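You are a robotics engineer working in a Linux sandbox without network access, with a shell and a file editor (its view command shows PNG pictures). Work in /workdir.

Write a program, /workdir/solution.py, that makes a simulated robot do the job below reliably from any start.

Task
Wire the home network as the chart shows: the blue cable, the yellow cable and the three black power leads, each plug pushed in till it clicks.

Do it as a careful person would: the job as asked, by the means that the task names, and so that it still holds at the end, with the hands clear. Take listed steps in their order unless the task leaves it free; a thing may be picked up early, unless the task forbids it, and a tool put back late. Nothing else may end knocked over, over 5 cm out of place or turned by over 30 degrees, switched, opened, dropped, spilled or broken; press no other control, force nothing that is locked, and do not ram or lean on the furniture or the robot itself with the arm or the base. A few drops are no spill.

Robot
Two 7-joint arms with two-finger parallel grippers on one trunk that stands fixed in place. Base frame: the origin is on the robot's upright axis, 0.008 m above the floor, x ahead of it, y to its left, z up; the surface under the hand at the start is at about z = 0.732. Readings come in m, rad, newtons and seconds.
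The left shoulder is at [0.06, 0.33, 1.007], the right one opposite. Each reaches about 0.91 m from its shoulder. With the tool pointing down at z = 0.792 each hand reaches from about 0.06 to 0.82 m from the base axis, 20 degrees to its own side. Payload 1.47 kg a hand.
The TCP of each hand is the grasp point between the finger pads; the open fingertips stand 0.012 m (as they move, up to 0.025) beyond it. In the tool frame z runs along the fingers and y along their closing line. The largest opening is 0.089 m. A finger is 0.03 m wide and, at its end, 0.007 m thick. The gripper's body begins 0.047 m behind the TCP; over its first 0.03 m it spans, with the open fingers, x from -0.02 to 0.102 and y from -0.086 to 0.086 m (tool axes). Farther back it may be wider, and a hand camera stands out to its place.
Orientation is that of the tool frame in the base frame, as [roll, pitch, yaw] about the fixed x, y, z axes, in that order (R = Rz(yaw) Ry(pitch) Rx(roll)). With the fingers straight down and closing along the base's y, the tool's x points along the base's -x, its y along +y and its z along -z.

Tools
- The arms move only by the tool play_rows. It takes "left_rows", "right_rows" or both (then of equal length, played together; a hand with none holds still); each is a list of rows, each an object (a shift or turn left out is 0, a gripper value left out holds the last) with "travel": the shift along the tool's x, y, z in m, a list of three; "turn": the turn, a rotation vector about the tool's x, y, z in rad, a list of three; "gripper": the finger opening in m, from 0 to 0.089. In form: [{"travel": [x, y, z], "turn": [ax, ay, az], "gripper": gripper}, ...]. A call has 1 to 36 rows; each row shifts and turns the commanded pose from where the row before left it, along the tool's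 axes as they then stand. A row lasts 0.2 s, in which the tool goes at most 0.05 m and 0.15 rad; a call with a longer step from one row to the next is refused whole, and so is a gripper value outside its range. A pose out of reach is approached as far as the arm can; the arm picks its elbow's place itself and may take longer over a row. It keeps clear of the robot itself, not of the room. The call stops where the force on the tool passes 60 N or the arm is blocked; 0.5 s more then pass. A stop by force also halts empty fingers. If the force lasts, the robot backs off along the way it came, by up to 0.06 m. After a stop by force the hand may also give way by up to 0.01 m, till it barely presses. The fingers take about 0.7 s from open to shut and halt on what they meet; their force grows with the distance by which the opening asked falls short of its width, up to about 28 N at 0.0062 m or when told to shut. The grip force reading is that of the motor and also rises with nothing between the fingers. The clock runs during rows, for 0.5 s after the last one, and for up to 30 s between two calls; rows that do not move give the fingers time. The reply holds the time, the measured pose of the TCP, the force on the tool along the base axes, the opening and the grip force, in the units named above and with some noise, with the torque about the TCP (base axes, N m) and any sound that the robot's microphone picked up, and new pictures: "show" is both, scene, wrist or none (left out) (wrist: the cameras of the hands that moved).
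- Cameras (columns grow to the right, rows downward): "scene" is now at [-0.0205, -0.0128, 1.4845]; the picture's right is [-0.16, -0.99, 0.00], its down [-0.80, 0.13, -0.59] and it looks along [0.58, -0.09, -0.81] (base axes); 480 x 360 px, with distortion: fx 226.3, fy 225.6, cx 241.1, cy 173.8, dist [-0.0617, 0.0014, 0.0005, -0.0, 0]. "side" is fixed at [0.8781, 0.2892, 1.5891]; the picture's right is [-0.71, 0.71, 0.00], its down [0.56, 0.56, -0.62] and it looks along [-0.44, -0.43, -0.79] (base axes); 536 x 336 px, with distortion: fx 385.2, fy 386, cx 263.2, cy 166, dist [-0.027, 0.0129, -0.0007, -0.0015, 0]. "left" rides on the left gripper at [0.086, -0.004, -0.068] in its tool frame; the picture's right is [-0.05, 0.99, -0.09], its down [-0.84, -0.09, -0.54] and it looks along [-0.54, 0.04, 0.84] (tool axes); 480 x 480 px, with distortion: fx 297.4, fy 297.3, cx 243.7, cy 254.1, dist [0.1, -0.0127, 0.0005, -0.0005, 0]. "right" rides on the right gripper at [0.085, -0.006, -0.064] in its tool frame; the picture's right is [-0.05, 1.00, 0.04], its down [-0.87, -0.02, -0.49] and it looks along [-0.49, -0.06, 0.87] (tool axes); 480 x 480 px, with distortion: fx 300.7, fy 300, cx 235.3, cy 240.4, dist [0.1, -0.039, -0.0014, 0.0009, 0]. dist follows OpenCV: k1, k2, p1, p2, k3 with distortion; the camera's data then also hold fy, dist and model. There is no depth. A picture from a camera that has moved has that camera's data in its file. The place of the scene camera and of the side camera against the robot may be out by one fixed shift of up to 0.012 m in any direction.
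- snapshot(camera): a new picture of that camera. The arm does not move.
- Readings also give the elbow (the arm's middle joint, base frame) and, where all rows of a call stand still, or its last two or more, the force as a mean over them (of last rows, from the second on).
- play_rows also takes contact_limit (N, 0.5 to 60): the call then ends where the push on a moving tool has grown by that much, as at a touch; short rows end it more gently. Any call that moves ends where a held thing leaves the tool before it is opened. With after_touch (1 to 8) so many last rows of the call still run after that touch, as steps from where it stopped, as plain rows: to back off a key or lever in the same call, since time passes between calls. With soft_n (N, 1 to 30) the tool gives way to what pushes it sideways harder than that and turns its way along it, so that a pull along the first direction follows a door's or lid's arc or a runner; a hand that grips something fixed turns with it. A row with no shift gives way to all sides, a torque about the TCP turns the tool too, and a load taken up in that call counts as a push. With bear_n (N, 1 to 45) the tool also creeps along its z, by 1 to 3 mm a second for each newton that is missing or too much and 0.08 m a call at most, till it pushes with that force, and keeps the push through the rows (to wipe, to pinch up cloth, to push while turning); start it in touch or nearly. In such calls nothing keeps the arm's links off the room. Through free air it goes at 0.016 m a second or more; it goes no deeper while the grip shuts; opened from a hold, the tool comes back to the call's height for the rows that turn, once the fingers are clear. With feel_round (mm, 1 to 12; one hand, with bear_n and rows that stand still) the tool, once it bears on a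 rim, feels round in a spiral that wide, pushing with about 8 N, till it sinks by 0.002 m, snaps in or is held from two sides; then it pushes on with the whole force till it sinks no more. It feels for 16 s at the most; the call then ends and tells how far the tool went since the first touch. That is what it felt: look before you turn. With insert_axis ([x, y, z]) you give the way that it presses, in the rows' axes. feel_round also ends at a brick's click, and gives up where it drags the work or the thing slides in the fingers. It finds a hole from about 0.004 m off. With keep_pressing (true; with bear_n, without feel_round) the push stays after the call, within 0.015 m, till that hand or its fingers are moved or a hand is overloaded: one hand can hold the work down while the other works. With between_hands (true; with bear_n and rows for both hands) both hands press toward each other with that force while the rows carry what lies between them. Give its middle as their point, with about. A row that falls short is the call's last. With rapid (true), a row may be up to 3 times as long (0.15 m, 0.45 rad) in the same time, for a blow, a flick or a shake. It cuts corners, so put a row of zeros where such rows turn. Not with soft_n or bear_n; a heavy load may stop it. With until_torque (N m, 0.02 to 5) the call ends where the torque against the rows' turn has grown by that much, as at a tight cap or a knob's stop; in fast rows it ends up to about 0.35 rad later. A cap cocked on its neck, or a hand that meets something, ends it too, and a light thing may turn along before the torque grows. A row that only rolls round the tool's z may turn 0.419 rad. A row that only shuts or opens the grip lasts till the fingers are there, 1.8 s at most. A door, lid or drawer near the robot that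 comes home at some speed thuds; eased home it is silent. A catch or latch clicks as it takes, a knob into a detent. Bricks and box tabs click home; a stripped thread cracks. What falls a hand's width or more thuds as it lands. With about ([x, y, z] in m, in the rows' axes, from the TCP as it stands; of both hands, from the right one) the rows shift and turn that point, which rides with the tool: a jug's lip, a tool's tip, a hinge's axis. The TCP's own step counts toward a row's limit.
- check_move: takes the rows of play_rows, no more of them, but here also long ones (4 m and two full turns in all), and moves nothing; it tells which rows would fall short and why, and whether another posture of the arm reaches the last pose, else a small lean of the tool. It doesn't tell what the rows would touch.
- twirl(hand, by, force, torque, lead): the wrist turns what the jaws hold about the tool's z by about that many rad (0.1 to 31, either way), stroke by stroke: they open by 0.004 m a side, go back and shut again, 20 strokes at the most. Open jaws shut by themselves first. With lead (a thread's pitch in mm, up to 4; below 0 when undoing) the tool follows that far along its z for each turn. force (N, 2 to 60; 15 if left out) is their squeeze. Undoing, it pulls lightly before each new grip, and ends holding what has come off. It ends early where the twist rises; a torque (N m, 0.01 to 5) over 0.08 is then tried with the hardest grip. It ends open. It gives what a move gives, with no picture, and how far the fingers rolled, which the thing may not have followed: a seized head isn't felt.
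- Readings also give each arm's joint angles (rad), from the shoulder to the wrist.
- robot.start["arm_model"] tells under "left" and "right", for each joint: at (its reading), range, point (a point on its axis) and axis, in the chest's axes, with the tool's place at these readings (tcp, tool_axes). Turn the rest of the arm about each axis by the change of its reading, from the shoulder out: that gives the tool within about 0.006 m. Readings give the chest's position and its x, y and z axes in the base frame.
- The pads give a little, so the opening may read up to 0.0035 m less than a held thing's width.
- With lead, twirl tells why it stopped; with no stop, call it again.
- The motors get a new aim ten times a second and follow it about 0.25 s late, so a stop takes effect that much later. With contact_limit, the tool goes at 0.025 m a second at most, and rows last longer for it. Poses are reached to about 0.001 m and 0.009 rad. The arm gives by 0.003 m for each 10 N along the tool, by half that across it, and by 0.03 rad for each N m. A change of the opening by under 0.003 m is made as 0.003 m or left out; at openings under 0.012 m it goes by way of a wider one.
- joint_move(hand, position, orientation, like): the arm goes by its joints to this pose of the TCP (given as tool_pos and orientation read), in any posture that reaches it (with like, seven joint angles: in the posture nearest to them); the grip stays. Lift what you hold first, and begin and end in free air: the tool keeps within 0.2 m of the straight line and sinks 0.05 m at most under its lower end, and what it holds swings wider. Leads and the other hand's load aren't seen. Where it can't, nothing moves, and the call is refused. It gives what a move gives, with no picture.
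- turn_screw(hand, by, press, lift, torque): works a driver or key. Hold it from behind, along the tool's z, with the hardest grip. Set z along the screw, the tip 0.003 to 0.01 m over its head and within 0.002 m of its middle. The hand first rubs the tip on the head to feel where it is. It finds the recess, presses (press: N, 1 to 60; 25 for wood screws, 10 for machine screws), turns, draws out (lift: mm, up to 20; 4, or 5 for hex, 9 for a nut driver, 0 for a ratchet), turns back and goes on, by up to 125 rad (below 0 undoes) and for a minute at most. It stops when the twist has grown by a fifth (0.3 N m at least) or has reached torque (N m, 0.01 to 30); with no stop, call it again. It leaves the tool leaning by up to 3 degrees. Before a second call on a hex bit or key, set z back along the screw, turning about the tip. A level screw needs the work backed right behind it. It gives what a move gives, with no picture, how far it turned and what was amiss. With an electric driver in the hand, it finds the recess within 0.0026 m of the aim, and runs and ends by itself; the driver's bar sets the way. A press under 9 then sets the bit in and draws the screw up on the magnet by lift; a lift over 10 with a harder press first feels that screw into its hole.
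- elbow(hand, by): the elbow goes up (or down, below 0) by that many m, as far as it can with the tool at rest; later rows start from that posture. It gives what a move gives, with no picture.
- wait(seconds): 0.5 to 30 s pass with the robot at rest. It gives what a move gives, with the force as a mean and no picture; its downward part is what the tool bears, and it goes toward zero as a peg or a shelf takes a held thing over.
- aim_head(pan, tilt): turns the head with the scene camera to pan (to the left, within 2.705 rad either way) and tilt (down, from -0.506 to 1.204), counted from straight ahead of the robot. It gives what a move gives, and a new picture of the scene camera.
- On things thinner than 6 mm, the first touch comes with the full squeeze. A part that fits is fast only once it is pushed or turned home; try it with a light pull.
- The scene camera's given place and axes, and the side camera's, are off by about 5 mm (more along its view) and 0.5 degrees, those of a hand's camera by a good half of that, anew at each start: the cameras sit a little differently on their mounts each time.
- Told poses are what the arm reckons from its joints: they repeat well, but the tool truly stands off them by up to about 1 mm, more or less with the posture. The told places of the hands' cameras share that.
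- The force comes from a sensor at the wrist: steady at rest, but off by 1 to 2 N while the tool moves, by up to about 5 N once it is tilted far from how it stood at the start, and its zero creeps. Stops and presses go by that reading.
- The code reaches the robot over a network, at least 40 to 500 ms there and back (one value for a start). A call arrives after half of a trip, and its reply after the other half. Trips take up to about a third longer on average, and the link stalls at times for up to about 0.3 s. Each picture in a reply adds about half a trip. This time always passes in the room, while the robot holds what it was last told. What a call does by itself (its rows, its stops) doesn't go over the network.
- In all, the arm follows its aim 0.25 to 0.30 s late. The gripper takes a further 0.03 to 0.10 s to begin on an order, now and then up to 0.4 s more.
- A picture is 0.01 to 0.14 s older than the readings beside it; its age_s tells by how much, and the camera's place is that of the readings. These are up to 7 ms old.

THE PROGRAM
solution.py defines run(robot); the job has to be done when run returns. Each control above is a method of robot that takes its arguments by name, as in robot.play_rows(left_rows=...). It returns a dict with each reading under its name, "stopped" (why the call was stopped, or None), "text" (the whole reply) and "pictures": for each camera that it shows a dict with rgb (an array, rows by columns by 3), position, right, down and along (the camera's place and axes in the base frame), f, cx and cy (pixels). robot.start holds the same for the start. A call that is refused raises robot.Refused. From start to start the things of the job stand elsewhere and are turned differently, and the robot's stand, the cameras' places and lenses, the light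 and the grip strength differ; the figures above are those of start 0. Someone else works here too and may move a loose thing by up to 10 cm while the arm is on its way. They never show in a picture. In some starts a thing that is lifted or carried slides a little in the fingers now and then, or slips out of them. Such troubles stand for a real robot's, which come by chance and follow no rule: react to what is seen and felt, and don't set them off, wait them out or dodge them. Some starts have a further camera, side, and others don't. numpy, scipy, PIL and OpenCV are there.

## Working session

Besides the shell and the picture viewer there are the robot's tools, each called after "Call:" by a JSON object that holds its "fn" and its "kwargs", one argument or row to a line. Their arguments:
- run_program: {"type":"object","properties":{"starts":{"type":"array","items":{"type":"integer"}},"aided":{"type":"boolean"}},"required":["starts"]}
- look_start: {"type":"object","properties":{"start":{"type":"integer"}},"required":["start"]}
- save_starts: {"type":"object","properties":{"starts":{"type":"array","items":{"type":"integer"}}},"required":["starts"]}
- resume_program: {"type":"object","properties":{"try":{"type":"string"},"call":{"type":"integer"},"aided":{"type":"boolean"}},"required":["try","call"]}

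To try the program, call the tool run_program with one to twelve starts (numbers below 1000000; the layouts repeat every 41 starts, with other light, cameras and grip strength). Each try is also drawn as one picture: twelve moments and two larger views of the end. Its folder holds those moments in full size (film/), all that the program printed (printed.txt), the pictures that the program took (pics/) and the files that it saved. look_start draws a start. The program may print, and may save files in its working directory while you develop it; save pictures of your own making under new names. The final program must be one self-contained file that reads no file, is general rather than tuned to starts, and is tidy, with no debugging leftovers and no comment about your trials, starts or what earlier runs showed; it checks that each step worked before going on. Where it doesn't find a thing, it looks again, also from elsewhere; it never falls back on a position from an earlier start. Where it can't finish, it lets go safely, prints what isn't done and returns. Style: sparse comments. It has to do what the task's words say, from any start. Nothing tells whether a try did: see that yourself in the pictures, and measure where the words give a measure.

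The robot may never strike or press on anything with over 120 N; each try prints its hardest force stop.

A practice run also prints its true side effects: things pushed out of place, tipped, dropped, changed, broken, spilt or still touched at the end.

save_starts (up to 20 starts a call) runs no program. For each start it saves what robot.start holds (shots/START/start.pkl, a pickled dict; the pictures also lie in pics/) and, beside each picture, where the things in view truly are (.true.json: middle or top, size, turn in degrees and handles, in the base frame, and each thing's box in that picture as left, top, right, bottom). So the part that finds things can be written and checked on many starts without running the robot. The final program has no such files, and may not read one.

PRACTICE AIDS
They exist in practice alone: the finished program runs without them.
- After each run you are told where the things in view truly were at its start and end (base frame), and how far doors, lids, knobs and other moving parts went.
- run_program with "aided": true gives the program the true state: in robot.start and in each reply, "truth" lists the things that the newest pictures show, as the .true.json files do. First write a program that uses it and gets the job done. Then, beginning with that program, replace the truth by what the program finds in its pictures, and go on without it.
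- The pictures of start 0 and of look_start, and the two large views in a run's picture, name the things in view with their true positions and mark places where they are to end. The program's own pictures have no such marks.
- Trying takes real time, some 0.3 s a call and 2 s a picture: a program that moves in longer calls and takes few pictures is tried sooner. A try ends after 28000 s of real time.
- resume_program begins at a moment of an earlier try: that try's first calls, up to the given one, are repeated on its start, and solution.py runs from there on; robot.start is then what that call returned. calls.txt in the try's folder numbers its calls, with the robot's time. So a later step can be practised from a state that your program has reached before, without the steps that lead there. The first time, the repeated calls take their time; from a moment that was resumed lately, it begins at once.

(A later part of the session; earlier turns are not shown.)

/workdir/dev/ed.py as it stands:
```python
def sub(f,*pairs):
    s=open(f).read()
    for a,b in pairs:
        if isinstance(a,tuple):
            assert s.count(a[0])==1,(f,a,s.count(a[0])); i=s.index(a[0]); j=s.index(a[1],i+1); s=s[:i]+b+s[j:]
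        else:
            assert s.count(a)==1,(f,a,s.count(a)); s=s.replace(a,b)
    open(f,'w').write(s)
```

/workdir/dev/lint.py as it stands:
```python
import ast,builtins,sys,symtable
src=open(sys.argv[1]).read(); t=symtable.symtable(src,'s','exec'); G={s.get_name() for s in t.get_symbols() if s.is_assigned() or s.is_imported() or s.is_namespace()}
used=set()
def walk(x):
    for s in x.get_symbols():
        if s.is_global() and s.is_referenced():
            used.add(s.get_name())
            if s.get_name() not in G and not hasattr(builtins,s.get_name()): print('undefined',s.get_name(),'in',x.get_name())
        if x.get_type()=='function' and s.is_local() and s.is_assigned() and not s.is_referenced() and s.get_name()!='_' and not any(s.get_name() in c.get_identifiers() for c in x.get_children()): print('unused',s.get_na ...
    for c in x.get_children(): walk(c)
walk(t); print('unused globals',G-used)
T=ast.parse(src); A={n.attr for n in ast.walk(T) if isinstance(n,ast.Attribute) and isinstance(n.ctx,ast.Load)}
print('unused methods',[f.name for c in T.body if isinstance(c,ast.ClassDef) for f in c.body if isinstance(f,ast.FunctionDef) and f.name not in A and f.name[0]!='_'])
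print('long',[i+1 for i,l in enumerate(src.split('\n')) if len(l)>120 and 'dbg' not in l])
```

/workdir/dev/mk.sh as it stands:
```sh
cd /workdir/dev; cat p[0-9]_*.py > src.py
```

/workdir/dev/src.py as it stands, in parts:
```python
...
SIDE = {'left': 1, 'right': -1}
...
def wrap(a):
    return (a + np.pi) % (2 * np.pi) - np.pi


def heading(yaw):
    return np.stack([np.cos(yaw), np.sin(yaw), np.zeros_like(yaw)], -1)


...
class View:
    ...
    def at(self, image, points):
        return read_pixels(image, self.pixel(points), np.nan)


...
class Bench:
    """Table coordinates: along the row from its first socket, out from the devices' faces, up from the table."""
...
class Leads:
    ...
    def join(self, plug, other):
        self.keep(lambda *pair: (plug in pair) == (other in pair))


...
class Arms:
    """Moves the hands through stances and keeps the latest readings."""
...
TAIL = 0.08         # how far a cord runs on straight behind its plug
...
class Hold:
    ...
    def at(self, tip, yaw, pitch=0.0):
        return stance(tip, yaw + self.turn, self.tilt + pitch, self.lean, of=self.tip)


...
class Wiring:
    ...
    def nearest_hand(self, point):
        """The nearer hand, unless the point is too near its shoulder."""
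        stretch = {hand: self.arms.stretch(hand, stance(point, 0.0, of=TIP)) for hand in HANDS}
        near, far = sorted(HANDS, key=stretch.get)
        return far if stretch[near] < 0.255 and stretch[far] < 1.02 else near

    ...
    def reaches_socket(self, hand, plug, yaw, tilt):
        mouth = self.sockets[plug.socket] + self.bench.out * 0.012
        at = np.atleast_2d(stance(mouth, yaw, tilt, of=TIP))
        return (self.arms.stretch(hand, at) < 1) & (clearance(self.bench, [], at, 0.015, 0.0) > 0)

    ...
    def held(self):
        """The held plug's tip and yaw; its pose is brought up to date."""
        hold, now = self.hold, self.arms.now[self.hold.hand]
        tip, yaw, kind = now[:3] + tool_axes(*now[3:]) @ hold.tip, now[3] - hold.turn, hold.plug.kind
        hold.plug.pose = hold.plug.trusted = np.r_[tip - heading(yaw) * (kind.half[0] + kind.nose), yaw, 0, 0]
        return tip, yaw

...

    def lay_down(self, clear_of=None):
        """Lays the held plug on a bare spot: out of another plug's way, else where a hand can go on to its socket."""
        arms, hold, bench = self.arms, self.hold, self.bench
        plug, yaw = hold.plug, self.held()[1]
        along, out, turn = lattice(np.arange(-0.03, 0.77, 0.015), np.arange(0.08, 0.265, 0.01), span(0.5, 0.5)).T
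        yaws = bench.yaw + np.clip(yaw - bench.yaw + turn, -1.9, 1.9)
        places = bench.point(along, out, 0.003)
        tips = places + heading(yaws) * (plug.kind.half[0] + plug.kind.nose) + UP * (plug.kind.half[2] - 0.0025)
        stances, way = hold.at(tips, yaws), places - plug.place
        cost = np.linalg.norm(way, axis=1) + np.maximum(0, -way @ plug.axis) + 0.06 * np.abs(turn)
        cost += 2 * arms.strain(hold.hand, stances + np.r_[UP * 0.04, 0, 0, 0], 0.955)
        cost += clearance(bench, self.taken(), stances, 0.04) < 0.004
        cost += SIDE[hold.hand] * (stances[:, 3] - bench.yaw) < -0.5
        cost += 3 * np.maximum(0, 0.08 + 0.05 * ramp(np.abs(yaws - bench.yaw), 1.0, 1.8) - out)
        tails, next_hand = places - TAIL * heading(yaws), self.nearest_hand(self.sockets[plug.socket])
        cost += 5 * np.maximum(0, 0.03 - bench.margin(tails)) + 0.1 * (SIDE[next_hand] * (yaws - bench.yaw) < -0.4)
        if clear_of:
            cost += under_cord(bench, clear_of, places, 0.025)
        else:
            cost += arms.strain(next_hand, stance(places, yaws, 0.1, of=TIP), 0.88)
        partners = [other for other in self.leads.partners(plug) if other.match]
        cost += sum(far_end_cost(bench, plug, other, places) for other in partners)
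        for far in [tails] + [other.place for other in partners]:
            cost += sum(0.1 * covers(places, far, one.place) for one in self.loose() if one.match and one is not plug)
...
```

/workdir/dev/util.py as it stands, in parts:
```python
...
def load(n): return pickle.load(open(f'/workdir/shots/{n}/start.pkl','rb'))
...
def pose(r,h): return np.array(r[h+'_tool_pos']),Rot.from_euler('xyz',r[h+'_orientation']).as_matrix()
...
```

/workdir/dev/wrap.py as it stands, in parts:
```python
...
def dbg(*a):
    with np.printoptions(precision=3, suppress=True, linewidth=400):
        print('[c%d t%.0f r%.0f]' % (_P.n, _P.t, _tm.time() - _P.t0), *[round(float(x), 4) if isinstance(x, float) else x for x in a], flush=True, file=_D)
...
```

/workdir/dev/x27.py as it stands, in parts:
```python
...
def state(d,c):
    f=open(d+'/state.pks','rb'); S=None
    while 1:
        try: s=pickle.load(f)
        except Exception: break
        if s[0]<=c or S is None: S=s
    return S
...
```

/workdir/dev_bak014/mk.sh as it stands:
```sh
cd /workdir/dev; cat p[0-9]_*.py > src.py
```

```bash
cd /workdir/dev; cat p5_arms.py p6_plan.py
```

```text
# ---------------------------------------------------------------- arms

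TIP = np.array([0, 0, 0.0246])
EASY_POSTURE = np.array([-1.0, 0.45, 1.2, 2.0, -0.3, 1.3, -2.5])
REACH = 0.628                           # from the shoulder to the wrist
ELBOW_OUT, ELBOW_UP = 0.68, 0.35        # outward from its highest place


class Arms:
    """Moves the hands through stances and keeps the latest readings."""

    def __init__(self, robot):
        self.robot = robot
        self.reading, self.sounds = {}, ''
        self.now = {hand: np.zeros(6) for hand in HANDS}
        self.take(robot.start)
        self.shoulder = {hand: np.add(robot.start['chest position'], robot.start['arm_model'][hand]['point'][0])
                         for hand in HANDS}
        self.shift, self.cast, self.eye, self.fits = {}, {}, {}, {hand: [] for hand in HANDS}
        for hand in HANDS:
            self.calibrate(hand)

    def take(self, reply):
        self.reading = {**{k: v for k, v in self.reading.items() if k.startswith(('left_', 'right_'))}, **reply}
        self.sounds += str(reply.get('heard') or '')
        for hand in HANDS:
            self.locate(hand, self.now[hand][3])

    def locate(self, hand, near_yaw):
        point, axes = tool_pose(self.reading, hand)
        yaw, lean, pitch = Rotation.from_matrix(axes @ FINGERS_DOWN).as_euler('ZXY')
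        self.now[hand] = np.r_[point, near_yaw + wrap(yaw - near_yaw), -pitch, lean]

    def call(self, name, **arguments):
        self.take(getattr(self.robot, name)(**arguments))

    def opening(self, hand):
        return self.reading[hand + '_grip_width']

    def force(self, hand):
        return np.array(self.reading[hand + '_contact_force'])

    def pictured(self, hand):
        if hand not in (self.reading.get('pictures') or {}):
            self.call('snapshot', camera=hand)
        return self.reading

    def view(self, hand, reading=None):
        return View(reading or self.pictured(hand), hand, self.shift[hand], self.cast[hand])

    def calibrate(self, hand):
        view = View(self.pictured(hand), hand)
        shift, quality = camera_shift(view)
        self.fits[hand].append((quality, shift @ view.tool, colour_cast(view)))
        qualities, shifts, casts = map(np.array, zip(*self.fits[hand]))
        good = qualities >= max(0.5, qualities.max() - 0.15)
        self.shift[hand] = np.median(shifts[good], 0) if good.any() else np.zeros(3)
        self.cast[hand] = np.median(casts, 0)
        self.eye[hand] = (view.eye - view.tcp) @ view.tool + self.shift[hand]

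    def stretch(self, hand, stances):
        """The share of the arm's comfortable reach that stances take."""
        down = tool_axes(*stances[..., 3:].T)[..., 2]
        arm = stances[..., :3] - 0.15 * down - self.shoulder[hand]
        along = (arm * down).sum(-1)
        return np.hypot(along, np.sqrt((arm * arm).sum(-1) - along ** 2) - 0.076) / REACH

    def strain(self, hand, stances, most=0.98):
        """Grows from 0 for stances too far from the shoulder or too near it."""
        stretch = self.stretch(hand, stances)
        return 10 * np.abs(stretch - np.clip(stretch, 0.34, most))

    def in_reach(self, hand, one, least=0.0):
        """The stance, moved toward the shoulder or away from it as far as the arm needs to get there easily."""
        inward, stretch = unit((self.shoulder[hand] - one[:3]) * [1, 1, 0]), self.stretch(hand, one)
        return moved(one, inward * REACH * (stretch - np.clip(stretch, least, 0.975)))

    def rows(self, hand, way, step, swing=0.125):
        rows, last = [], self.now[hand]
        for goal in way:
            change = goal - last
            count = max(np.linalg.norm(change[:3]) / step, (np.hypot(*change[3:5]) + abs(change[5])) / swing, 1)
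            for here in np.linspace(last, goal, int(np.ceil(count)) + 1)[1:]:
                axes = tool_axes(*last[3:])
                rows.append({'travel': ((here - last)[:3] @ axes).tolist(),
                             'turn': Rotation.from_matrix(axes.T @ tool_axes(*here[3:])).as_rotvec().tolist()})
                last = here
        return rows

    def move(self, ways, step=0.045, opening=None, look=False, **options):
        """Plays each hand's way, all at once, and tells whether they got to its end."""
        rows = {hand: self.rows(hand, way, step) for hand, way in ways.items()}
        yaws = {hand: (self.now[hand][3] + way[-1][3]) / 2 for hand, way in ways.items()}
        count = max(map(len, rows.values())) + look
        for hand in rows:
            rows[hand] += [{} for _ in range(count - len(rows[hand]))]
            if opening is not None:
                rows[hand][0]['gripper'] = opening
        for first in range(0, count, 36):
            show = {'show': 'wrist'} if look and first + 36 >= count else {}
            self.call('play_rows', **{h + '_rows': r[first:first + 36] for h, r in rows.items()}, **show, **options)
            arrived = not self.reading['stopped'] and 'out of reach' not in self.reading['text']
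            if not arrived:
                break
        for hand, yaw in yaws.items():
            self.locate(hand, yaw)
        return arrived

    def swing_elbow(self, hand, angle=ELBOW_OUT):
        """Tells whether it was moved. Too far out, it jams near the body; over the top, it winds the arm up."""
        arm = unit(backed(self.now[hand], 0.15)[:3] - self.shoulder[hand])
        top, elbow = unit(UP - arm[2] * arm), self.reading[hand + '_elbow'] - self.shoulder[hand]
        high, out = elbow @ top, elbow @ np.cross(top, arm) * SIDE[hand]
        by = (np.hypot(high, out) * np.cos(angle) - high) * top[2]
        if by > 0.02 or by < -0.02 and out > 0:
            with suppress(self.robot.Refused):
                self.call('elbow', hand=hand, by=float(by))
                dbg('elbow', hand, by, 'from', np.arctan2(out, high), np.array(self.reading[hand + '_joint angles']))
                return True
        return False

    def made_room(self, hand, report):
        """Raises the elbow if a report says that the arm would meet the body."""
        return "robot's body" in report['text'] and self.swing_elbow(hand, ELBOW_UP)

    def begin_turn(self, hand, way):
        """Goes halfway through a way's long turn, if it has one, and brings the elbow back. Returns the rest."""
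        corners = np.array([self.now[hand], *way])
        turns = np.abs(np.diff(corners[:, 3]))
        leg = turns.argmax()
        if turns[leg] < 1 or not self.move({hand: [*way[:leg], corners[leg:leg + 2].mean(0)]}):
            return way
        self.swing_elbow(hand)
        return way[leg:]

    def reaches(self, hand, way):
        for _ in range(2):
            report = self.robot.check_move(**{hand + '_rows': self.rows(hand, way, 0.15, 0.4)[:36]})
            if not self.made_room(hand, report):
                break
        return 'fall short' not in report['text']

    def guarded(self, hand, way, step, force):
        """Moves one hand till the push on it has grown by the force. Tells whether it got to the way's end."""
        corners = np.array([self.now[hand], *way])
        arrived = self.move({hand: way}, step, contact_limit=force)
        if arrived or not self.made_room(hand, self.reading):
            return arrived
        away = np.linalg.norm(corners - self.now[hand], axis=1)
        leg = (away[:-1] + away[1:] - np.linalg.norm(np.diff(corners, axis=0), axis=1)).argmin()
        return self.move({hand: way[leg:]}, step, contact_limit=force)

    def grip(self, hand, opening):
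        self.call('play_rows', **{hand + '_rows': [{'gripper': opening}]})
        return self.opening(hand)

    def reset(self, hand):
        self.call('joint_move', hand=hand, position=[0.4, SIDE[hand] * 0.3, 1.1], orientation=[np.pi, 0, np.pi],
                  like=EASY_POSTURE.tolist())
        self.locate(hand, 0.0)

    def ease(self, hand):
        """Brings an arm whose joints have wandered back to an easy posture."""
        off = np.abs(self.reading[hand + '_joint angles'] - EASY_POSTURE)
        if (off > [0.75, 0.65, 0.8, 1.0, 0.8, 0.65, 0.45]).any():
            with suppress(self.robot.Refused):
                self.reset(hand)


# ---------------------------------------------------------------- planning

CARRY_HEIGHT = 0.065
TAIL = 0.08         # how far a cord runs on straight behind its plug
PINCH = 0.018       # the opening for taking a cord
PLAY = 0.011        # how much wider than a plug the fingers open
# Ever harder ways to press a plug home: the force, and the pitches that it is rocked through.
PRESSES = ((9, (0.1, -0.08)), (17,), (22,), (26,), (12, (0.2, -0.17, 0.1)), (24,), (31,), (19, (0.1, -0.08)), (38,), (45,))


@dataclass
class Grasp:
    stance: np.ndarray
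    width: float            # of the plug between the pads
    endwise: bool
    ready: bool             # the plug can go into its socket like this
    clutter: float
    cost: float


@dataclass
class Hold:
    """A plug in a hand: its tip in the tool frame, and the hand's extra yaw, tilt and lean when the plug is level."""
    hand: str
    plug: Plug
    grasp: Grasp
    tip: np.ndarray
    turn: float
    tilt: float
    lean: float
    firm: bool

    def at(self, tip, yaw, pitch=0.0):
        return stance(tip, yaw + self.turn, self.tilt + pitch, self.lean, of=self.tip)


def in_room(points, stances):
    """Tool frame points for each of several stances."""
    return np.einsum('nij,kj->nki', tool_axes(*stances[:, 3:].T), points) + stances[:, None, :3]


def backed(one, by):
    return np.r_[one[:3] - by * tool_axes(*one[3:])[:, 2], one[3:]]


def moved(one, by):
    return np.r_[one[:3] + by, one[3:]]


def rocking(axes, pitches):
    """Turns that swing a plug through these pitches, then a little in roll and in yaw."""
    return [change / 3 * axis for axis, angles in zip(axes, (pitches, (0.07, -0.06), (0.05, -0.04)))
            for change in np.diff([0, *angles, 0]) for _ in range(3)]


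def within_wrist(hand, bench, stances):
    """The same finger positions, with the hand turned half round where the wrist needs that."""
    yaw = wrap(stances[:, 3] - bench.yaw)
    flip = SIDE[hand] * yaw < -0.5
    turned = np.c_[stances[:, :3], bench.yaw + yaw + flip * np.pi * SIDE[hand], stances[:, 4:]]
    turned[flip, 4:] *= -1
    return turned


def hand_outline(opening):
    profile = [(0.015, 0.007, 0), (0.0155, 0.012, 0.016), (0.0175, 0.015, 0.03), (0.018, 0.019, 0.046),
               (0.018, 0.033, 0.061), (0.018, 0.04, 0.072)]
    fingers = [lattice([-x, 0, x], [-opening / 2 - y, opening / 2 + y], [TIP[2] - back]) for x, y, back in profile]
    return np.concatenate(fingers + [lattice([-0.028, 0.028], [-0.065, 0, 0.065], [-0.047]),
                                     lattice([0.065, 0.105], [-0.025, 0.025], [-0.047, -0.09]),
                                     lattice([-0.07, 0.05], [-0.05, 0.05], [-0.1])])


def clearance(bench, taken, stances, opening, device_top=0.074):
    """How far the hand stays from the devices, the aerials, the chart and the plugs in the taken sockets."""
    along, out, up = bench.coordinates(in_room(hand_outline(opening), stances))
    blocks = [(-0.06, 0.76, 0.002, device_top), (0.53, 0.75, -0.06, 0.2), (0.0, 0.72, -0.115, 0.3)]
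    blocks += [(s - 0.008, s + 0.008, 0.042, 0.052) for s in taken]
    gaps = [np.max([first - along, along - last, out - front, up - top], 0) for first, last, front, top in blocks]
    return np.min(gaps, (0, 2))


def clutter(views, stances, opening, plug=None):
    """The share of the fingertips' way down that something other than the plug seems to lie in."""
    across = opening / 2 + np.linspace(-0.003, 0.008, 6)
    points = in_room(lattice(span(0.016, 0.002), np.r_[across, -across], TIP[2] - [0.0005, 0.004, 0.008]), stances)
    blocked = ramp(occupied(views, points), 0.4, 0.75)
    if plug:
        blocked *= np.abs((points - plug.place) @ heading(plug.pose[3] + np.pi / 2)) > plug.kind.half[1]
    return blocked.reshape(len(stances), -1, 3).max(2).mean(1)


# Each way of taking a plug gives the width held, the stances, which of them leave the plug's end free, and costs.

def by_sides(plug, floor):
    half, axes = np.array(plug.kind.half), plug_axes(np.r_[plug.pose[:5], 0])
    shift, tilt, lean, lift = lattice([-0.007, -0.011, -0.016, -0.02, 0, 0.007, 0.013, 0.019],
                                      [0.12, 0.04, 0.25, 0.4, -0.2, -0.4], span(0.2, 0.1), [0.0015, 0.0055]).T
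    tool = tool_axes(plug.pose[3], tilt, lean)
    down = tool_axes(plug.pose[3], 0 * tilt, lean)[:, :, 2]
    tips = plug.place + shift[:, None] * axes[:, 0]
    lowest = tips[:, 2] - 0.0145 * np.abs(tool[:, 2, 0]) - (half[1] + PLAY / 2 + 0.007) * np.abs(tool[:, 2, 1])
    tips = tips + down * np.minimum((lowest - floor - lift) / -down[:, 2], half[2] + 0.002)[:, None]
    side = plug.place + lattice(np.linspace(-1, 1, 15), [0], np.linspace(-0.93, 0.93, 12)) * half @ axes.T
    x, _, z = np.einsum('nki,nij->jnk', side - tips[:, None], tool)
    covered = ((np.abs(x) < 0.015) & (z < -0.0005)).mean(1)
    level = tilt - plug.pose[4]
    ready = (shift < -0.005) & (level > 0) & (level < 0.48) & (np.abs(lean) < 0.15) & (covered > 0.3)
    cost = np.where(covered > 0.14, 0.9 * np.abs(lean) + 0.2 * np.abs(np.abs(tilt) - 0.12) - covered, np.inf)
    return 2 * half[1], stance(tips, plug.pose[3], tilt, lean, of=TIP), ready, cost


def by_ends(plug, floor):
    """Just above the nose and the strain relief: for a plug beside the plank, or to roll one over."""
    slants = [(0.55, 0)] if plug.rolls else [(0.35, 0.009), (0.32, 0.011), (0.29, 0.013), (0.27, 0.015)]
    tilt, shift = np.repeat(slants, 2, 0).T
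    turn = np.resize([1, -1], len(tilt)) * np.copysign(np.pi / 2, plug.rolls)
    middle = np.r_[plug.place[:2], max(plug.place[2], floor + plug.kind.half[2 - plug.rolls % 2])]
    of = TIP + [0, 0, 0.0038 if plug.colour == 'black' else 0.0066] - np.outer(shift, [1, 0, 0])
    cost = np.array([-3, -2.5]) if plug.rolls else 0.2 + 0.03 * np.arange(len(tilt))
    return 2 * plug.kind.half[0], stance(middle, plug.pose[3] + turn, tilt, of=of), np.zeros(len(tilt), bool), cost


def cord_grasps(hand, bench, spots):
    """Stances that pinch a cord on the table at spots given as rows of x, y, z and the cord's heading."""
    return within_wrist(hand, bench, np.c_[spots[:, :2], np.full(len(spots), bench.table + TIP[2]),
                                           spots[:, 3] + np.pi, np.zeros((len(spots), 2))])


def crowding(views, poses):
    """How much lies where plugs at these poses (x, y, z, yaw) and the fingers round them would be."""
    patch = lattice(span(0.039, 0.003), span(0.03, 0.003), [0])
    weight = np.exp(-(patch[:, 0] / 0.034) ** 4 - (patch[:, 1] / 0.024) ** 4)
    shown = seen(views, 'any', placed(patch, poses))
    return np.where(np.isfinite(shown).any(0), ramp(known_mean(shown), 0.1, 0.6), 0.5) @ weight / weight.sum()


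def far_end_cost(bench, plug, other, places):
    """The harm in moving a plug to these places: its cord pulls or shoves the plug at its other end."""
    apart = np.linalg.norm(other.place - places, axis=1)
    taut = apart - plug.kind.length
    if other.seated:
        return 10 * np.maximum(0, taut + 0.06)
    shove = np.maximum(0, np.linalg.norm(other.place - plug.place) - apart)
    shoved = other.place + unit(other.place - places) * shove[:, None]
    return np.maximum(0, taut) + 10 * np.maximum(0, 0.04 - bench.margin(shoved))


def covers(places, far, point):
    """Which of the cords that run from the places toward the far plug pass over the point."""
    way = unit(far - places)
    nearest = places + way * np.clip(((point - places) * way).sum(1, keepdims=True), 0, 0.2)
    return np.linalg.norm((nearest - point)[:, :2], axis=1) < 0.022


def under_cord(bench, plug, points, margin=0.0):
    """Which points the plug's cord may come to lie on when it is plugged in."""
    socket = -SOCKET_Y[plug.socket]
    first, last = sorted((socket, (socket + bench.coordinates(plug.place)[0]) / 2))
    along, out, _ = bench.coordinates(points)
    return np.max([first - 0.06 - along, along - last - 0.06, out - 0.19], 0) < margin
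```

```bash
cd /workdir/dev; sed -n 262,284p p7_job.py; ./w.sh 025_start88 | grep -n -E "FETCH|SHIFT|lay down|grasp|SEATED|tow|Not" | tail -90 | cut -c1-200
```

```text
    def choose_grasp(self, hand, plug, views, to_use):
        """The best way to take the plug that the arm reaches, if there is one."""
        arms, bench, grasps = self.arms, self.bench, []
        up = bench.coordinates(plug.place)[2]
        floor = up - plug.kind.half[2] if up > 0.06 else 0.0
        for way in (by_sides, by_ends):
            width, stances, ready, cost = way(plug, bench.table + floor)
            stances = within_wrist(hand, bench, stances)
            gap = clearance(bench, self.taken(), stances, width + PLAY, floor - 0.006 if floor else 0.074)
            ready &= self.reaches_socket(hand, plug, stances[:, 3] - wrap(plug.pose[3] - bench.yaw), stances[:, 4])
            blocked = clutter(views, stances, width + PLAY, plug)
            cost = (cost + 8 * blocked + 0.7 * (to_use & ~ready) + np.interp(gap, [-0.003, 0, 0.008], [0.85, 0.25, 0])
                    + arms.strain(hand, stances) + 0.3 * count_near(self.grasps, stances[:, :3], 0.007))
            able = (gap > (-0.003 if way is by_ends else 0.002)) & (arms.stretch(hand, stances) < 1.03)
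            grasps += [Grasp(stances[k], width, way is by_ends, bool(ready[k]), blocked[k], cost[k])
                       for k in np.flatnonzero(able & np.isfinite(cost))]
        while grasps:
            best = min(grasps, key=lambda grasp: grasp.cost)
            if arms.reaches(hand, self.over(hand, best.stance)):
                dbg('grasp', best.stance[3:], 'cost %.2f ready %d blocked %.3f width %.3f' % (best.cost, best.ready, best.clutter, best.width))
                return best
            dbg('UNREACHABLE', best.stance)
13:c293 F r a5(366,35,7,-6)!->9 ERR -0.3 -1.0 0.6 178 t90 tow0.1019/0.1019 pinch0.004 JOINT_MOVE JOINT_MOVE
```

```bash
cd /workdir/dev; ./w.sh 025_start88 | cut -c1-260; grep -E "lay down|FETCH|SHIFT|grasp" ../runs/025_start88/printed.txt | tail -60 | cut -c1-200
```

```text
 JOINT_MOVE JOINT_MOVE MIX MIX MIX MIX MIX MIX JOINT_MOVE JOINT_MOVE
c30 S l a4(59,21,6,72)->8 g0/.014 END PAIRS1 lay(15,120,92 c0.00) JOINT_MOVE
c58 F r a1(560,71,7,-92)->6 g1/.107 p14:5 R9:8 OK JOINT_MOVE
c83 S r a5(406,24,7,-96)!->9 ERR 0.3 -1.3 0.6 -179 t61 g0/.000 short0.0012 spare-0.0280 JOINT_MOVE JOINT_MOVE
c101 F l a4(10,120,7,91)->5 g1/.000 p14:4 R9:8 OK JOINT_MOVE JOINT_MOVE
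c127 F l a0(59,182,7,106)->8 g1/.123 short0.0080 spare-1.0000 JOINT_MOVE JOINT_MOVE
c148 S l l6(78,213,7,42)->1 g0/.000 lay(15,200,46 c0.00) JOINT_MOVE JOINT_MOVE
c170 F l a0(58,182,7,106)->8 g1/.000 p14:5 R9:8 OK JOINT_MOVE JOINT_MOVE
c196 F l a2(-16,58,7,98)->0 g1/.000 p14:5 R9:9 OK JOINT_MOVE JOINT_MOVE
c222 F l l6(10,203,7,50)->1 g1/.000 p14:1 F12:8 R9:13 OK JOINT_MOVE
c247 F l l7(352,294,7,-107)->2 g1/.000 p14:6 R9:10 OK JOINT_MOVE JOINT_MOVE
c273 S r a3(563,149,7,-99)!->7 ERR 0.7 -1.7 0.6 -174 t90 g0/.000 lay(660,150,-98 c0.00) JOINT_MOVE
c293 F r a5(366,35,7,-6)!->9 ERR -0.3 -1.0 0.6 178 t90 tow0.1019/0.1019 pinch0.004 JOINT_MOVE JOINT_MOVE
c316 F r a5(296,65,7,35)!->9 ERR -0.2 1.0 0.6 -178 t90 g0/.000 lay(225,170,14 c0.00) JOINT_MOVE JOINT_MOVE
c338 F r a3(636,148,7,-92)!->7 ERR 0.9 -1.1 0.6 -166 t90 g1/.000 p14:5 R9:8 OK JOINT_MOVE
c362 F r a5(224,168,7,57)!->9 ERR -0.6 0.9 0.6 178 t90 g0/.000 lay(210,200,56 c0.01) JOINT_MOVE JOINT_MOVE
c384 F r a5(210,200,7,72)!->9 ERR -0.5 0.4 0.6 179 t90 g0/.000 lay(240,170,70 c0.00)
c404 F r a5(239,168,7,65)!->9 ERR -0.9 0.7 -0.4 179 t90 g0/.000 lay(210,200,66 c0.00) JOINT_MOVE JOINT_MOVE
c425 F r a5(209,199,7,68)!->9 ERR -0.4 0.4 0.6 -179 t90 g0/.000 lay(240,170,69 c0.00) JOINT_MOVE
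c446 F r u9(574,233,7,-88)->10 g1/.000 p14:5 R9:7 B17:10 OK JOINT_MOVE
c471 S l a5(241,169,7,65)!->9 ERR -0.8 0.1 -0.4 179 t90 g0/.000 lay(225,220,66 c0.02) JOINT_MOVE
c493 F l u8(128,250,7,91)->4 g1/.000 p14:8 R9:12 OK JOINT_MOVE
c516 F r a5(225,219,7,72)!->9 ERR -0.5 0.9 0.6 179 t90 g0/.000 lay(225,180,77 c0.00)
c536 F r a5(225,180,7,68)!->9 ERR 0.1 0.4 0.6 -179 t90 g0/.000 lay(210,220,66 c0.00) JOINT_MOVE JOINT_MOVE
c557 F r a5(208,219,7,72)!->9 ERR -0.0 1.2 0.6 179 t90 g0/.000 lay(225,180,71 c0.00) JOINT_MOVE
c578 F r a5(224,180,7,65)!->9 ERR -0.7 0.6 0.6 -179 t90 g0/.000 lay(210,220,64 c0.00) JOINT_MOVE
c598 F r a5(208,218,7,68)!->9 ERR -0.3 0.5 0.6 179 t90 g0/.000 lay(225,180,71 c0.00) JOINT_MOVE JOINT_MOVE
c620 F r a5(223,180,7,65)!->9 ERR -0.0 0.8 0.6 -179 t90 g0/.000 lay(210,220,65 c0.00) JOINT_MOVE JOINT_MOVE
c642 F r a5(207,219,7,72)!->9 ERR 0.0 0.6 0.6 179 t90 g0/.000 lay(180,250,71 c0.00) JOINT_MOVE
c663 F r a5(180,248,7,83)!->9 ERR -0.1 1.7 0.6 178 t90 g0/.001 lay(195,210,82 c0.00) JOINT_MOVE
c684 F r a5(196,209,7,72)!->9 ERR -0.0 1.1 0.6 179 t90 g0/.000 lay(180,250,74 c0.00) JOINT_MOVE JOINT_MOVE
c705 F r a5(178,250,7,80)!->9 ERR -0.0 1.4 0.6 179 t90 g0/.002 lay(195,210,82 c0.00)
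c725 F r a5(194,209,7,72)!->9 ERR -0.1 0.9 0.6 178 t90 g0/.000 lay(180,250,73 c0.00) JOINT_MOVE
c745 F r a5(179,248,7,80)!->9 ERR -0.4 1.2 0.6 179 t90 g0/.000 lay(195,210,81 c0.00) JOINT_MOVE
c765 F r a5(195,209,7,72)!->9 ERR -0.1 1.5 0.6 178 t90 g0/.000 lay(180,250,71 c0.00) JOINT_MOVE
c785 F r a5(178,249,7,80)!->9 ERR -0.4 0.6 0.6 179 t90 g0/.000 lay(120,240,83 c0.00) JOINT_MOVE JOINT_MOVE
c806 F r a5(122,238,7,87)!->9 ERR -0.2 1.2 0.6 179 t90 g0/.000 lay(210,190,89 c0.00) JOINT_MOVE
c826 F r a5(210,190,7,61)!->9 ERR -0.8 0.4 0.6 179 t90 g0/.000 lay(195,230,62 c0.00) JOINT_MOVE JOINT_MOVE
c848 F r a5(192,229,7,68)!->9 ERR -0.1 0.5 0.6 179 t90 g0/.000 lay(210,190,70 c0.00)
c868 F r a5(210,190,7,57)!->9 ERR -0.7 0.1 0.6 -179 t90 g0/.000 lay(180,230,60 c0.00) JOINT_MOVE JOINT_MOVE
```

```bash
cd /workdir/dev; cat pic.py | head -40; grep -n "def tell" -A28 wrap.py
```

```text
# pic.py RUN call[l|r] ... : whole wrist pictures
import sys; from util import *
L=log2('/workdir/runs/'+sys.argv[1]); ims=[]
for a in sys.argv[2:]:
    h={'l':'left','r':'right'}[a[-1]]; c=int(a[:-1])
    while h not in L[c][2]['pictures']: c+=1
    ims.append(lab(L[c][2]['pictures'][h]['rgb'],'%d %s'%(c,h)))
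save('a',tile(ims,min(3,len(ims))),0.8)
27:def tell(job, p, fine=False):
28-    if p.pose is None: return None
29-    s, d, h = job.bench.coordinates(p.place) * 1000
30-    o = '%s%d(%d,%d,%d,%d m%.2f' % (p.colour[2], job.plugs.index(p), s, d, h, np.degrees(wrap(p.pose[3] - job.bench.yaw)), p.match)
31-    T = [t for n, ts in _P.truth.items() if n > _P.n - (1 if fine else 4) for t in ts if 'plug' in t['name'] and p.colour in t['name']]
32-    if T:
33-        t = min(T, key=lambda t: np.linalg.norm(t['centre'] - p.place)); a = heading(np.radians(t['yaw'] + 90))
34-        e = (p.place - t['centre'] + a * .0015 * (p.colour != 'black')) * 1000; ay = np.degrees(wrap(p.pose[3] - np.radians(t['yaw'] + 90)))
35-        if fine or np.linalg.norm(e) > 8 or abs(ay) > 20: o += ' %s %.1f %.1f %.1f %d t%d' % ('e' if np.linalg.norm(e) < 3 and abs(ay) < 6 else 'ERR', e @ a, np.cross(a, e)[2], e[2], ay, t['tilt'])
36-    return o + ')'
37-def truly(job):
38-    h = job.hold; b = job.bench; p, R = tool_pose(job.arms.reading, h.hand); mouth = job.sockets[h.plug.socket]
39-    o = 'tip %s rot %s F %s w %.1f' % (np.round((job.held()[0] - mouth) @ b.axes.T * 1000, 1), np.round(np.degrees(job.arms.now[h.hand] - job.before_socket(0))[3:]).astype(int), np.round(job.arms.force(h.hand) @ b.axes.T).astype(int), job.arms.opening(h.hand) * 1000)
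40-    T = [t for t in _P.truth.get(_P.n, []) if 'plug' in t['name'] and h.plug.colour in t['name']]
41-    if T:
42-        t = min(T, key=lambda t: np.linalg.norm(t['centre'] - p))
43-        o += ' true %s %d %d slip %d' % (np.round((t['centre'] - mouth) @ b.axes.T * 1000).astype(int), t['tilt'] - 90, t['yaw'] + 90 - np.degrees(b.yaw), ((t['centre'] - p) @ R)[0] * 1000)
44-    return o
45-def dbg(*a):
46-    with np.printoptions(precision=3, suppress=True, linewidth=400):
47-        print('[c%d t%.0f r%.0f]' % (_P.n, _P.t, _tm.time() - _P.t0), *[round(float(x), 4) if isinstance(x, float) else x for x in a], flush=True, file=_D)
48-_step = Wiring.step
49-def _logged_step(job):
50-    with open('state.pks', 'ab') as f:
51-        _pk.dump((_P.n, job.bench.row, job.bench.table, job.sockets, job.links, job.arms.shift, job.arms.cast, dict(job.arms.now),
52-                  [dict(vars(p)) for p in job.plugs]), f)
53-    if _tm.time() - _P.t0 > _LIMIT: raise Stuck('dev time limit')
54-    try:
55-        return _step(job)
```

```bash
cd /workdir/dev; ls ../runs/025_start88/pics | sed -n 1,5p; sed -n 360,385p ../runs/025_start88/calls.txt | cut -c1-140
```

```text
000_left.json
000_left.png
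000_right.json
000_right.png
000_scene.json
360 847.5 s play_rows
361 849.8 s play_rows
362 850.9 s play_rows
363 852.7 s play_rows
364 866.5 s play_rows
365 867.6 s play_rows
366 869.8 s play_rows
367 877.1 s play_rows
368 878.6 s play_rows
369 879.6 s play_rows
370 880.9 s play_rows
371 884.2 s play_rows
372 886.3 s play_rows
373 887.7 s play_rows
374 889.8 s play_rows
375 892.0 s joint_move
376 894.5 s play_rows
377 897.3 s play_rows
378 899.1 s play_rows
379 900.6 s play_rows
380 901.1 s check_move
381 903.9 s play_rows
382 905.1 s elbow
383 908.1 s play_rows
384 910.2 s play_rows
385 912.2 s play_rows
```

```bash
cd /workdir/dev; python3 pic.py 025_start88 363r 365r 366r
```

```text
(no output)
```

View /workdir/v/a.png

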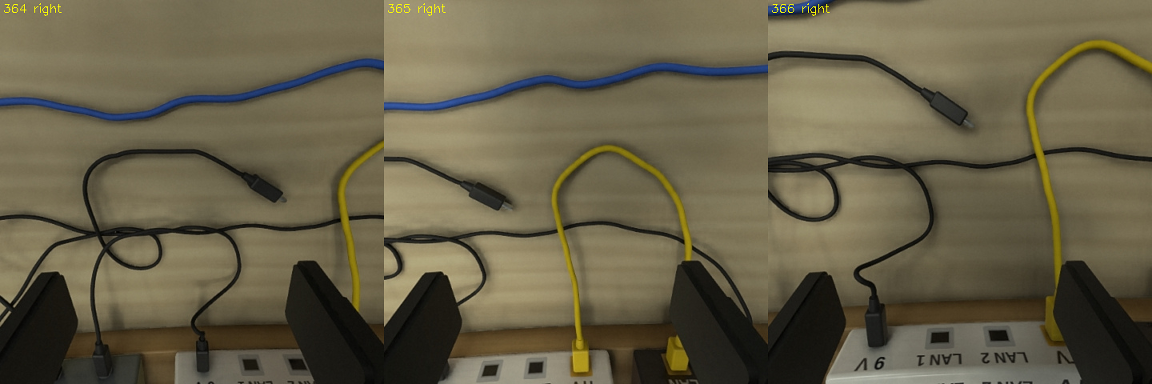

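```bash
cd /workdir/dev; cat > /tmp/e.py <<'EOF'
from ed import sub
sub('p7_job.py',
("""    def lay_down(self, clear_of=None):
""", """    def astray(self, hand, plug):
        \"\"\"Whether the hand has to be turned half round to take the plug, and can't get to the socket like that.\"\"\"
        return (SIDE[hand] * wrap(plug.pose[3] - self.bench.yaw) < -0.5
                and not self.reaches_socket(hand, plug, self.bench.yaw + np.pi, -0.12)[0])

    def lay_down(self, clear_of=None):
"""),
("""        plug, yaw = hold.plug, self.held()[1]
""", """        plug, yaw = hold.plug, self.held()[1]
        near, next_hand = plug.place, self.nearest_hand(self.sockets[plug.socket])
        if self.astray(next_hand, plug):
            dbg('ASTRAY')
            near, yaw = near - SIDE[next_hand] * 0.18 * bench.along, bench.yaw + SIDE[next_hand] * 0.45
"""),
("hold.at(tips, yaws), places - plug.place", "hold.at(tips, yaws), places - near"),
("np.maximum(0, -way @ plug.axis)", "np.maximum(0, -way @ heading(yaw))"),
("""        tails, next_hand = places - TAIL * heading(yaws), self.nearest_hand(self.sockets[plug.socket])
""", """        tails = places - TAIL * heading(yaws)
"""))
EOF
PYTHONPATH=. python3 /tmp/e.py && sh build.sh && python3 lint.py src.py | grep -v -E 'unused|dbg|tell|truly'; grep -n "class Bench" -A45 p2_row.py; grep -n "class Plug" -A45 p4_plugs.py
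```

```text
long [556, 614, 842, 1142, 1531]
27:class Plug:
28-    colour: str
29-    pose: np.ndarray = None     # middle of the body, then yaw, pitch and roll
30-    match: float = 0.0          # 0 while it isn't seen
31-    trusted: np.ndarray = None  # its pose when it was last held or seen well
32-    end: str = None             # which end of its cable it was at first
33-    home: float = None          # where along the row it was first seen
34-    socket: int = None
35-    seated: bool = False
36-    tries: int = 0              # to plug it in
37-    shifts: int = 0             # tries to get it out of the way
38-    rolls: int = 0              # quarter turns about its axis that it needs, either way
39-    caught: bool = False        # its cord hooks another on the way to the socket
40-
41-    @property
42-    def kind(self):
43-        return KINDS[self.colour]
44-
45-    @property
46-    def place(self):
47-        return self.pose[:3]
48-
49-    @property
50-    def axis(self):
51-        return plug_axes(self.pose)[:, 0]
52-
53-    @property
54-    def tip(self):
55-        return self.place + self.axis * (self.kind.half[0] + self.kind.nose)
56-
57-
58-def plug_axes(poses):
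59-    return Rotation.from_euler('ZYX', poses[..., 3:] * [1, -1, 1]).as_matrix()
60-
61-
62-class Bench:
63-    """Table coordinates: along the row from its first socket, out from the devices' faces, up from the table."""
64-
65-    def __init__(self, row, table):
66-        self.row, self.yaw, self.table = row, row[3], table
67-        self.origin = np.r_[row[:2], table]
68-        self.along, self.out = heading(self.yaw - np.pi / 2), -heading(self.yaw)
69-        self.axes = np.array([self.along, self.out, UP])
70-
71-    def point(self, along, out, up):
72-        return np.stack(np.broadcast_arrays(along, out, up), -1) @ self.axes + self.origin
```

```bash
cd /workdir/dev; cat > /tmp/t.py <<'EOF'
import pickle, numpy as np, types
import src
from src import *
src.dbg=lambda *a:None
from util import log2
import glob
for run in sorted(glob.glob('/workdir/runs/025_*')):
    f=open(run+'/state.pks','rb'); n,row,table,sockets,links,shift,cast,now,plugs=pickle.load(f)
    job=Wiring.__new__(Wiring); job.bench=Bench(row,table); job.sockets=sockets
    arms=Arms.__new__(Arms); arms.shoulder={'left':np.array([0.06,0.33,1.007]),'right':np.array([0.06,-0.33,1.007])}; job.arms=arms
    out=[]
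    for k in (0,1,2,4,5,6,7,8,9,10):
        p=types.SimpleNamespace(socket=k); h=job.nearest_hand(sockets[k])
        out.append('%d%s:%s'%(k,h[0],''.join(str(int(job.reaches_socket(h,p,job.bench.yaw+np.pi,-t)[0])) for t in (0.04,0.12,0.25,0.4))))
    print(run[-10:],' '.join(out))
EOF
PYTHONPATH=. python3 /tmp/t.py
```

```text
Traceback (most recent call last):
  File "/tmp/t.py", line 2, in <module>
    import src
  File "/workdir/dev/src.py", line 6, in <module>
    import cv2
ModuleNotFoundError: No module named 'cv2'
```

```bash
cd /workdir/dev; echo $PYTHONPATH; PYTHONPATH=.:$PYTHONPATH python3 /tmp/t.py
```

```text
25_start50 0l:1111 1l:1111 2l:1111 4l:1111 5l:1111 6l:1111 7r:1111 8r:1111 9r:0001 10r:0001
25_start73 0l:1111 1l:1111 2l:1111 4r:1111 5r:1111 6r:1111 7r:1111 8r:1111 9r:0001 10r:0001
25_start78 0l:1111 1l:1111 2l:1111 4l:1111 5l:1111 6r:1111 7r:1111 8r:1111 9r:0001 10r:0001
25_start81 0l:1111 1l:1111 2l:1111 4l:1111 5r:1111 6r:1111 7r:1111 8r:1111 9r:0001 10r:0001
25_start85 0l:1111 1l:1111 2l:1111 4r:1111 5r:1111 6r:1111 7r:1111 8r:1111 9r:0001 10r:0001
25_start86 0l:1111 1l:1111 2l:1111 4r:1111 5r:1111 6r:1111 7r:1111 8r:1111 9r:0001 10r:0001
25_start87 0l:1111 1l:1111 2l:1111 4l:1111 5l:1111 6r:1111 7r:1111 8r:1111 9r:0001 10r:0001
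25_start88 0l:1111 1l:1111 2l:1111 4l:1111 5l:1111 6r:1111 7r:1111 8r:1111 9r:0001 10r:0001
25_start89 0l:1111 1l:1111 2l:1111 4l:1111 5l:1111 6r:1111 7r:1111 8r:1111 9r:0001 10r:0001
25_start91 0l:1111 1l:1111 2l:1111 4l:1111 5l:1111 6l:1111 7r:1111 8r:1111 9r:0001 10r:0001
25_start93 0l:1111 1l:1111 2l:1111 4l:1111 5l:1111 6r:1111 7r:1111 8r:1111 9r:0001 10r:0001
25_start98 0l:1111 1l:1111 2l:1111 4l:1111 5l:1111 6r:1111 7r:1111 8r:1111 9r:0001 10r:0001
```

```bash
cd /workdir/dev; cat wrap.py | cut -c1-220 | sed -n '1,26p;55,100p'; cat build.sh
```

```text
import pickle as _pk, time as _tm, traceback as _tb
_run = run
class _Proxy:
    def __init__(s, robot):
        s._r = robot; s.start = robot.start; s.Refused = robot.Refused; s.t0 = _tm.time(); s.n = 0; s.t = 0; s.truth = {}
        s.f = open('log.pks', 'wb'); s._put('start', {}, robot.start)
    def _put(s, name, k, r):
        r = dict(r)
        r['pictures'] = {c: {**p, 'rgb': cv2.imencode('.jpg', p['rgb'][..., ::-1], [1, 96, cv2.IMWRITE_JPEG_SAMPLING_FACTOR, cv2.IMWRITE_JPEG_SAMPLING_FACTOR_444])[1], 'jpg': 1} for c, p in (r.get('pictures') or {}).item
        if r.get('truth'): s.truth[s.n] = r['truth']
        tag = '/'.join(f.name for f in _tb.extract_stack()[-8:-2] if f.name not in ('call', 'move', 'run', '<module>', 'view', 'work', 'step'))
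        _pk.dump((tag, name, r, k), s.f); s.f.flush()
    def __getattr__(s, name):
        def f(**k):
            r = getattr(s._r, name)(**k)
            if name == 'check_move': return r
            s.n += 1; s._put(name, k, r); s.t = r.get('t', s.t)
            if r.get('heard'): dbg('HEARD', r['heard'])
            if r.get('stopped') and 'changed by as much' not in r['stopped']: dbg('STOP', r['stopped'][:170])
            if name == 'joint_move': dbg('JOINT_MOVE')
            for l in r['text'].split('\n'):
                if 'out of reach' in l and name != 'elbow': dbg('SHORT', l[:250])
            return r
        return f
        return _step(job)
    except (Stuck, _P.Refused):
        raise
    except Exception:
        dbg('CRASH', _tb.format_exc()); _P.crashes = getattr(_P, '__dict__').get('crashes', 0) + 1
        if _P.crashes > 2: raise Stuck('crashes')
        if job.hold: job.set_down()
Wiring.step = _logged_step
_LIMIT = 3200
_BEHIND = False
def _experiment():
    def work(job):
        job.find_devices(); job.read_links(); job.survey()
        with open('state.pks', 'ab') as f:
            _pk.dump((_P.n, job.bench.row, job.bench.table, job.sockets, job.links, job.arms.shift, job.arms.cast, dict(job.arms.now), [dict(vars(p)) for p in job.plugs]), f)
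        dbg('CAST', job.arms.cast, [np.round([f[0] for f in job.arms.fits[h]], 2) for h in HANDS])
        for p in job.plugs[:2] + job.plugs[6:9:2] + job.plugs[7:8]:
            if p.match: job.inspect(job.nearest_hand(p.place), p)
        job.plugs = []
    Wiring.work = work; Wiring.finish = lambda job: None
def run(robot):
    global _P, _D, _BEHIND, _LIMIT
    _D = open('dbg.txt', 'w'); _P = _Proxy(robot)
    # _experiment()
    _run(_P)
    print('real time %.0f' % (_tm.time() - _P.t0))
cd /workdir/dev; sh mk.sh; cat src.py wrap.py > ../solution.py; cd ..; python3 -c "import solution"
```

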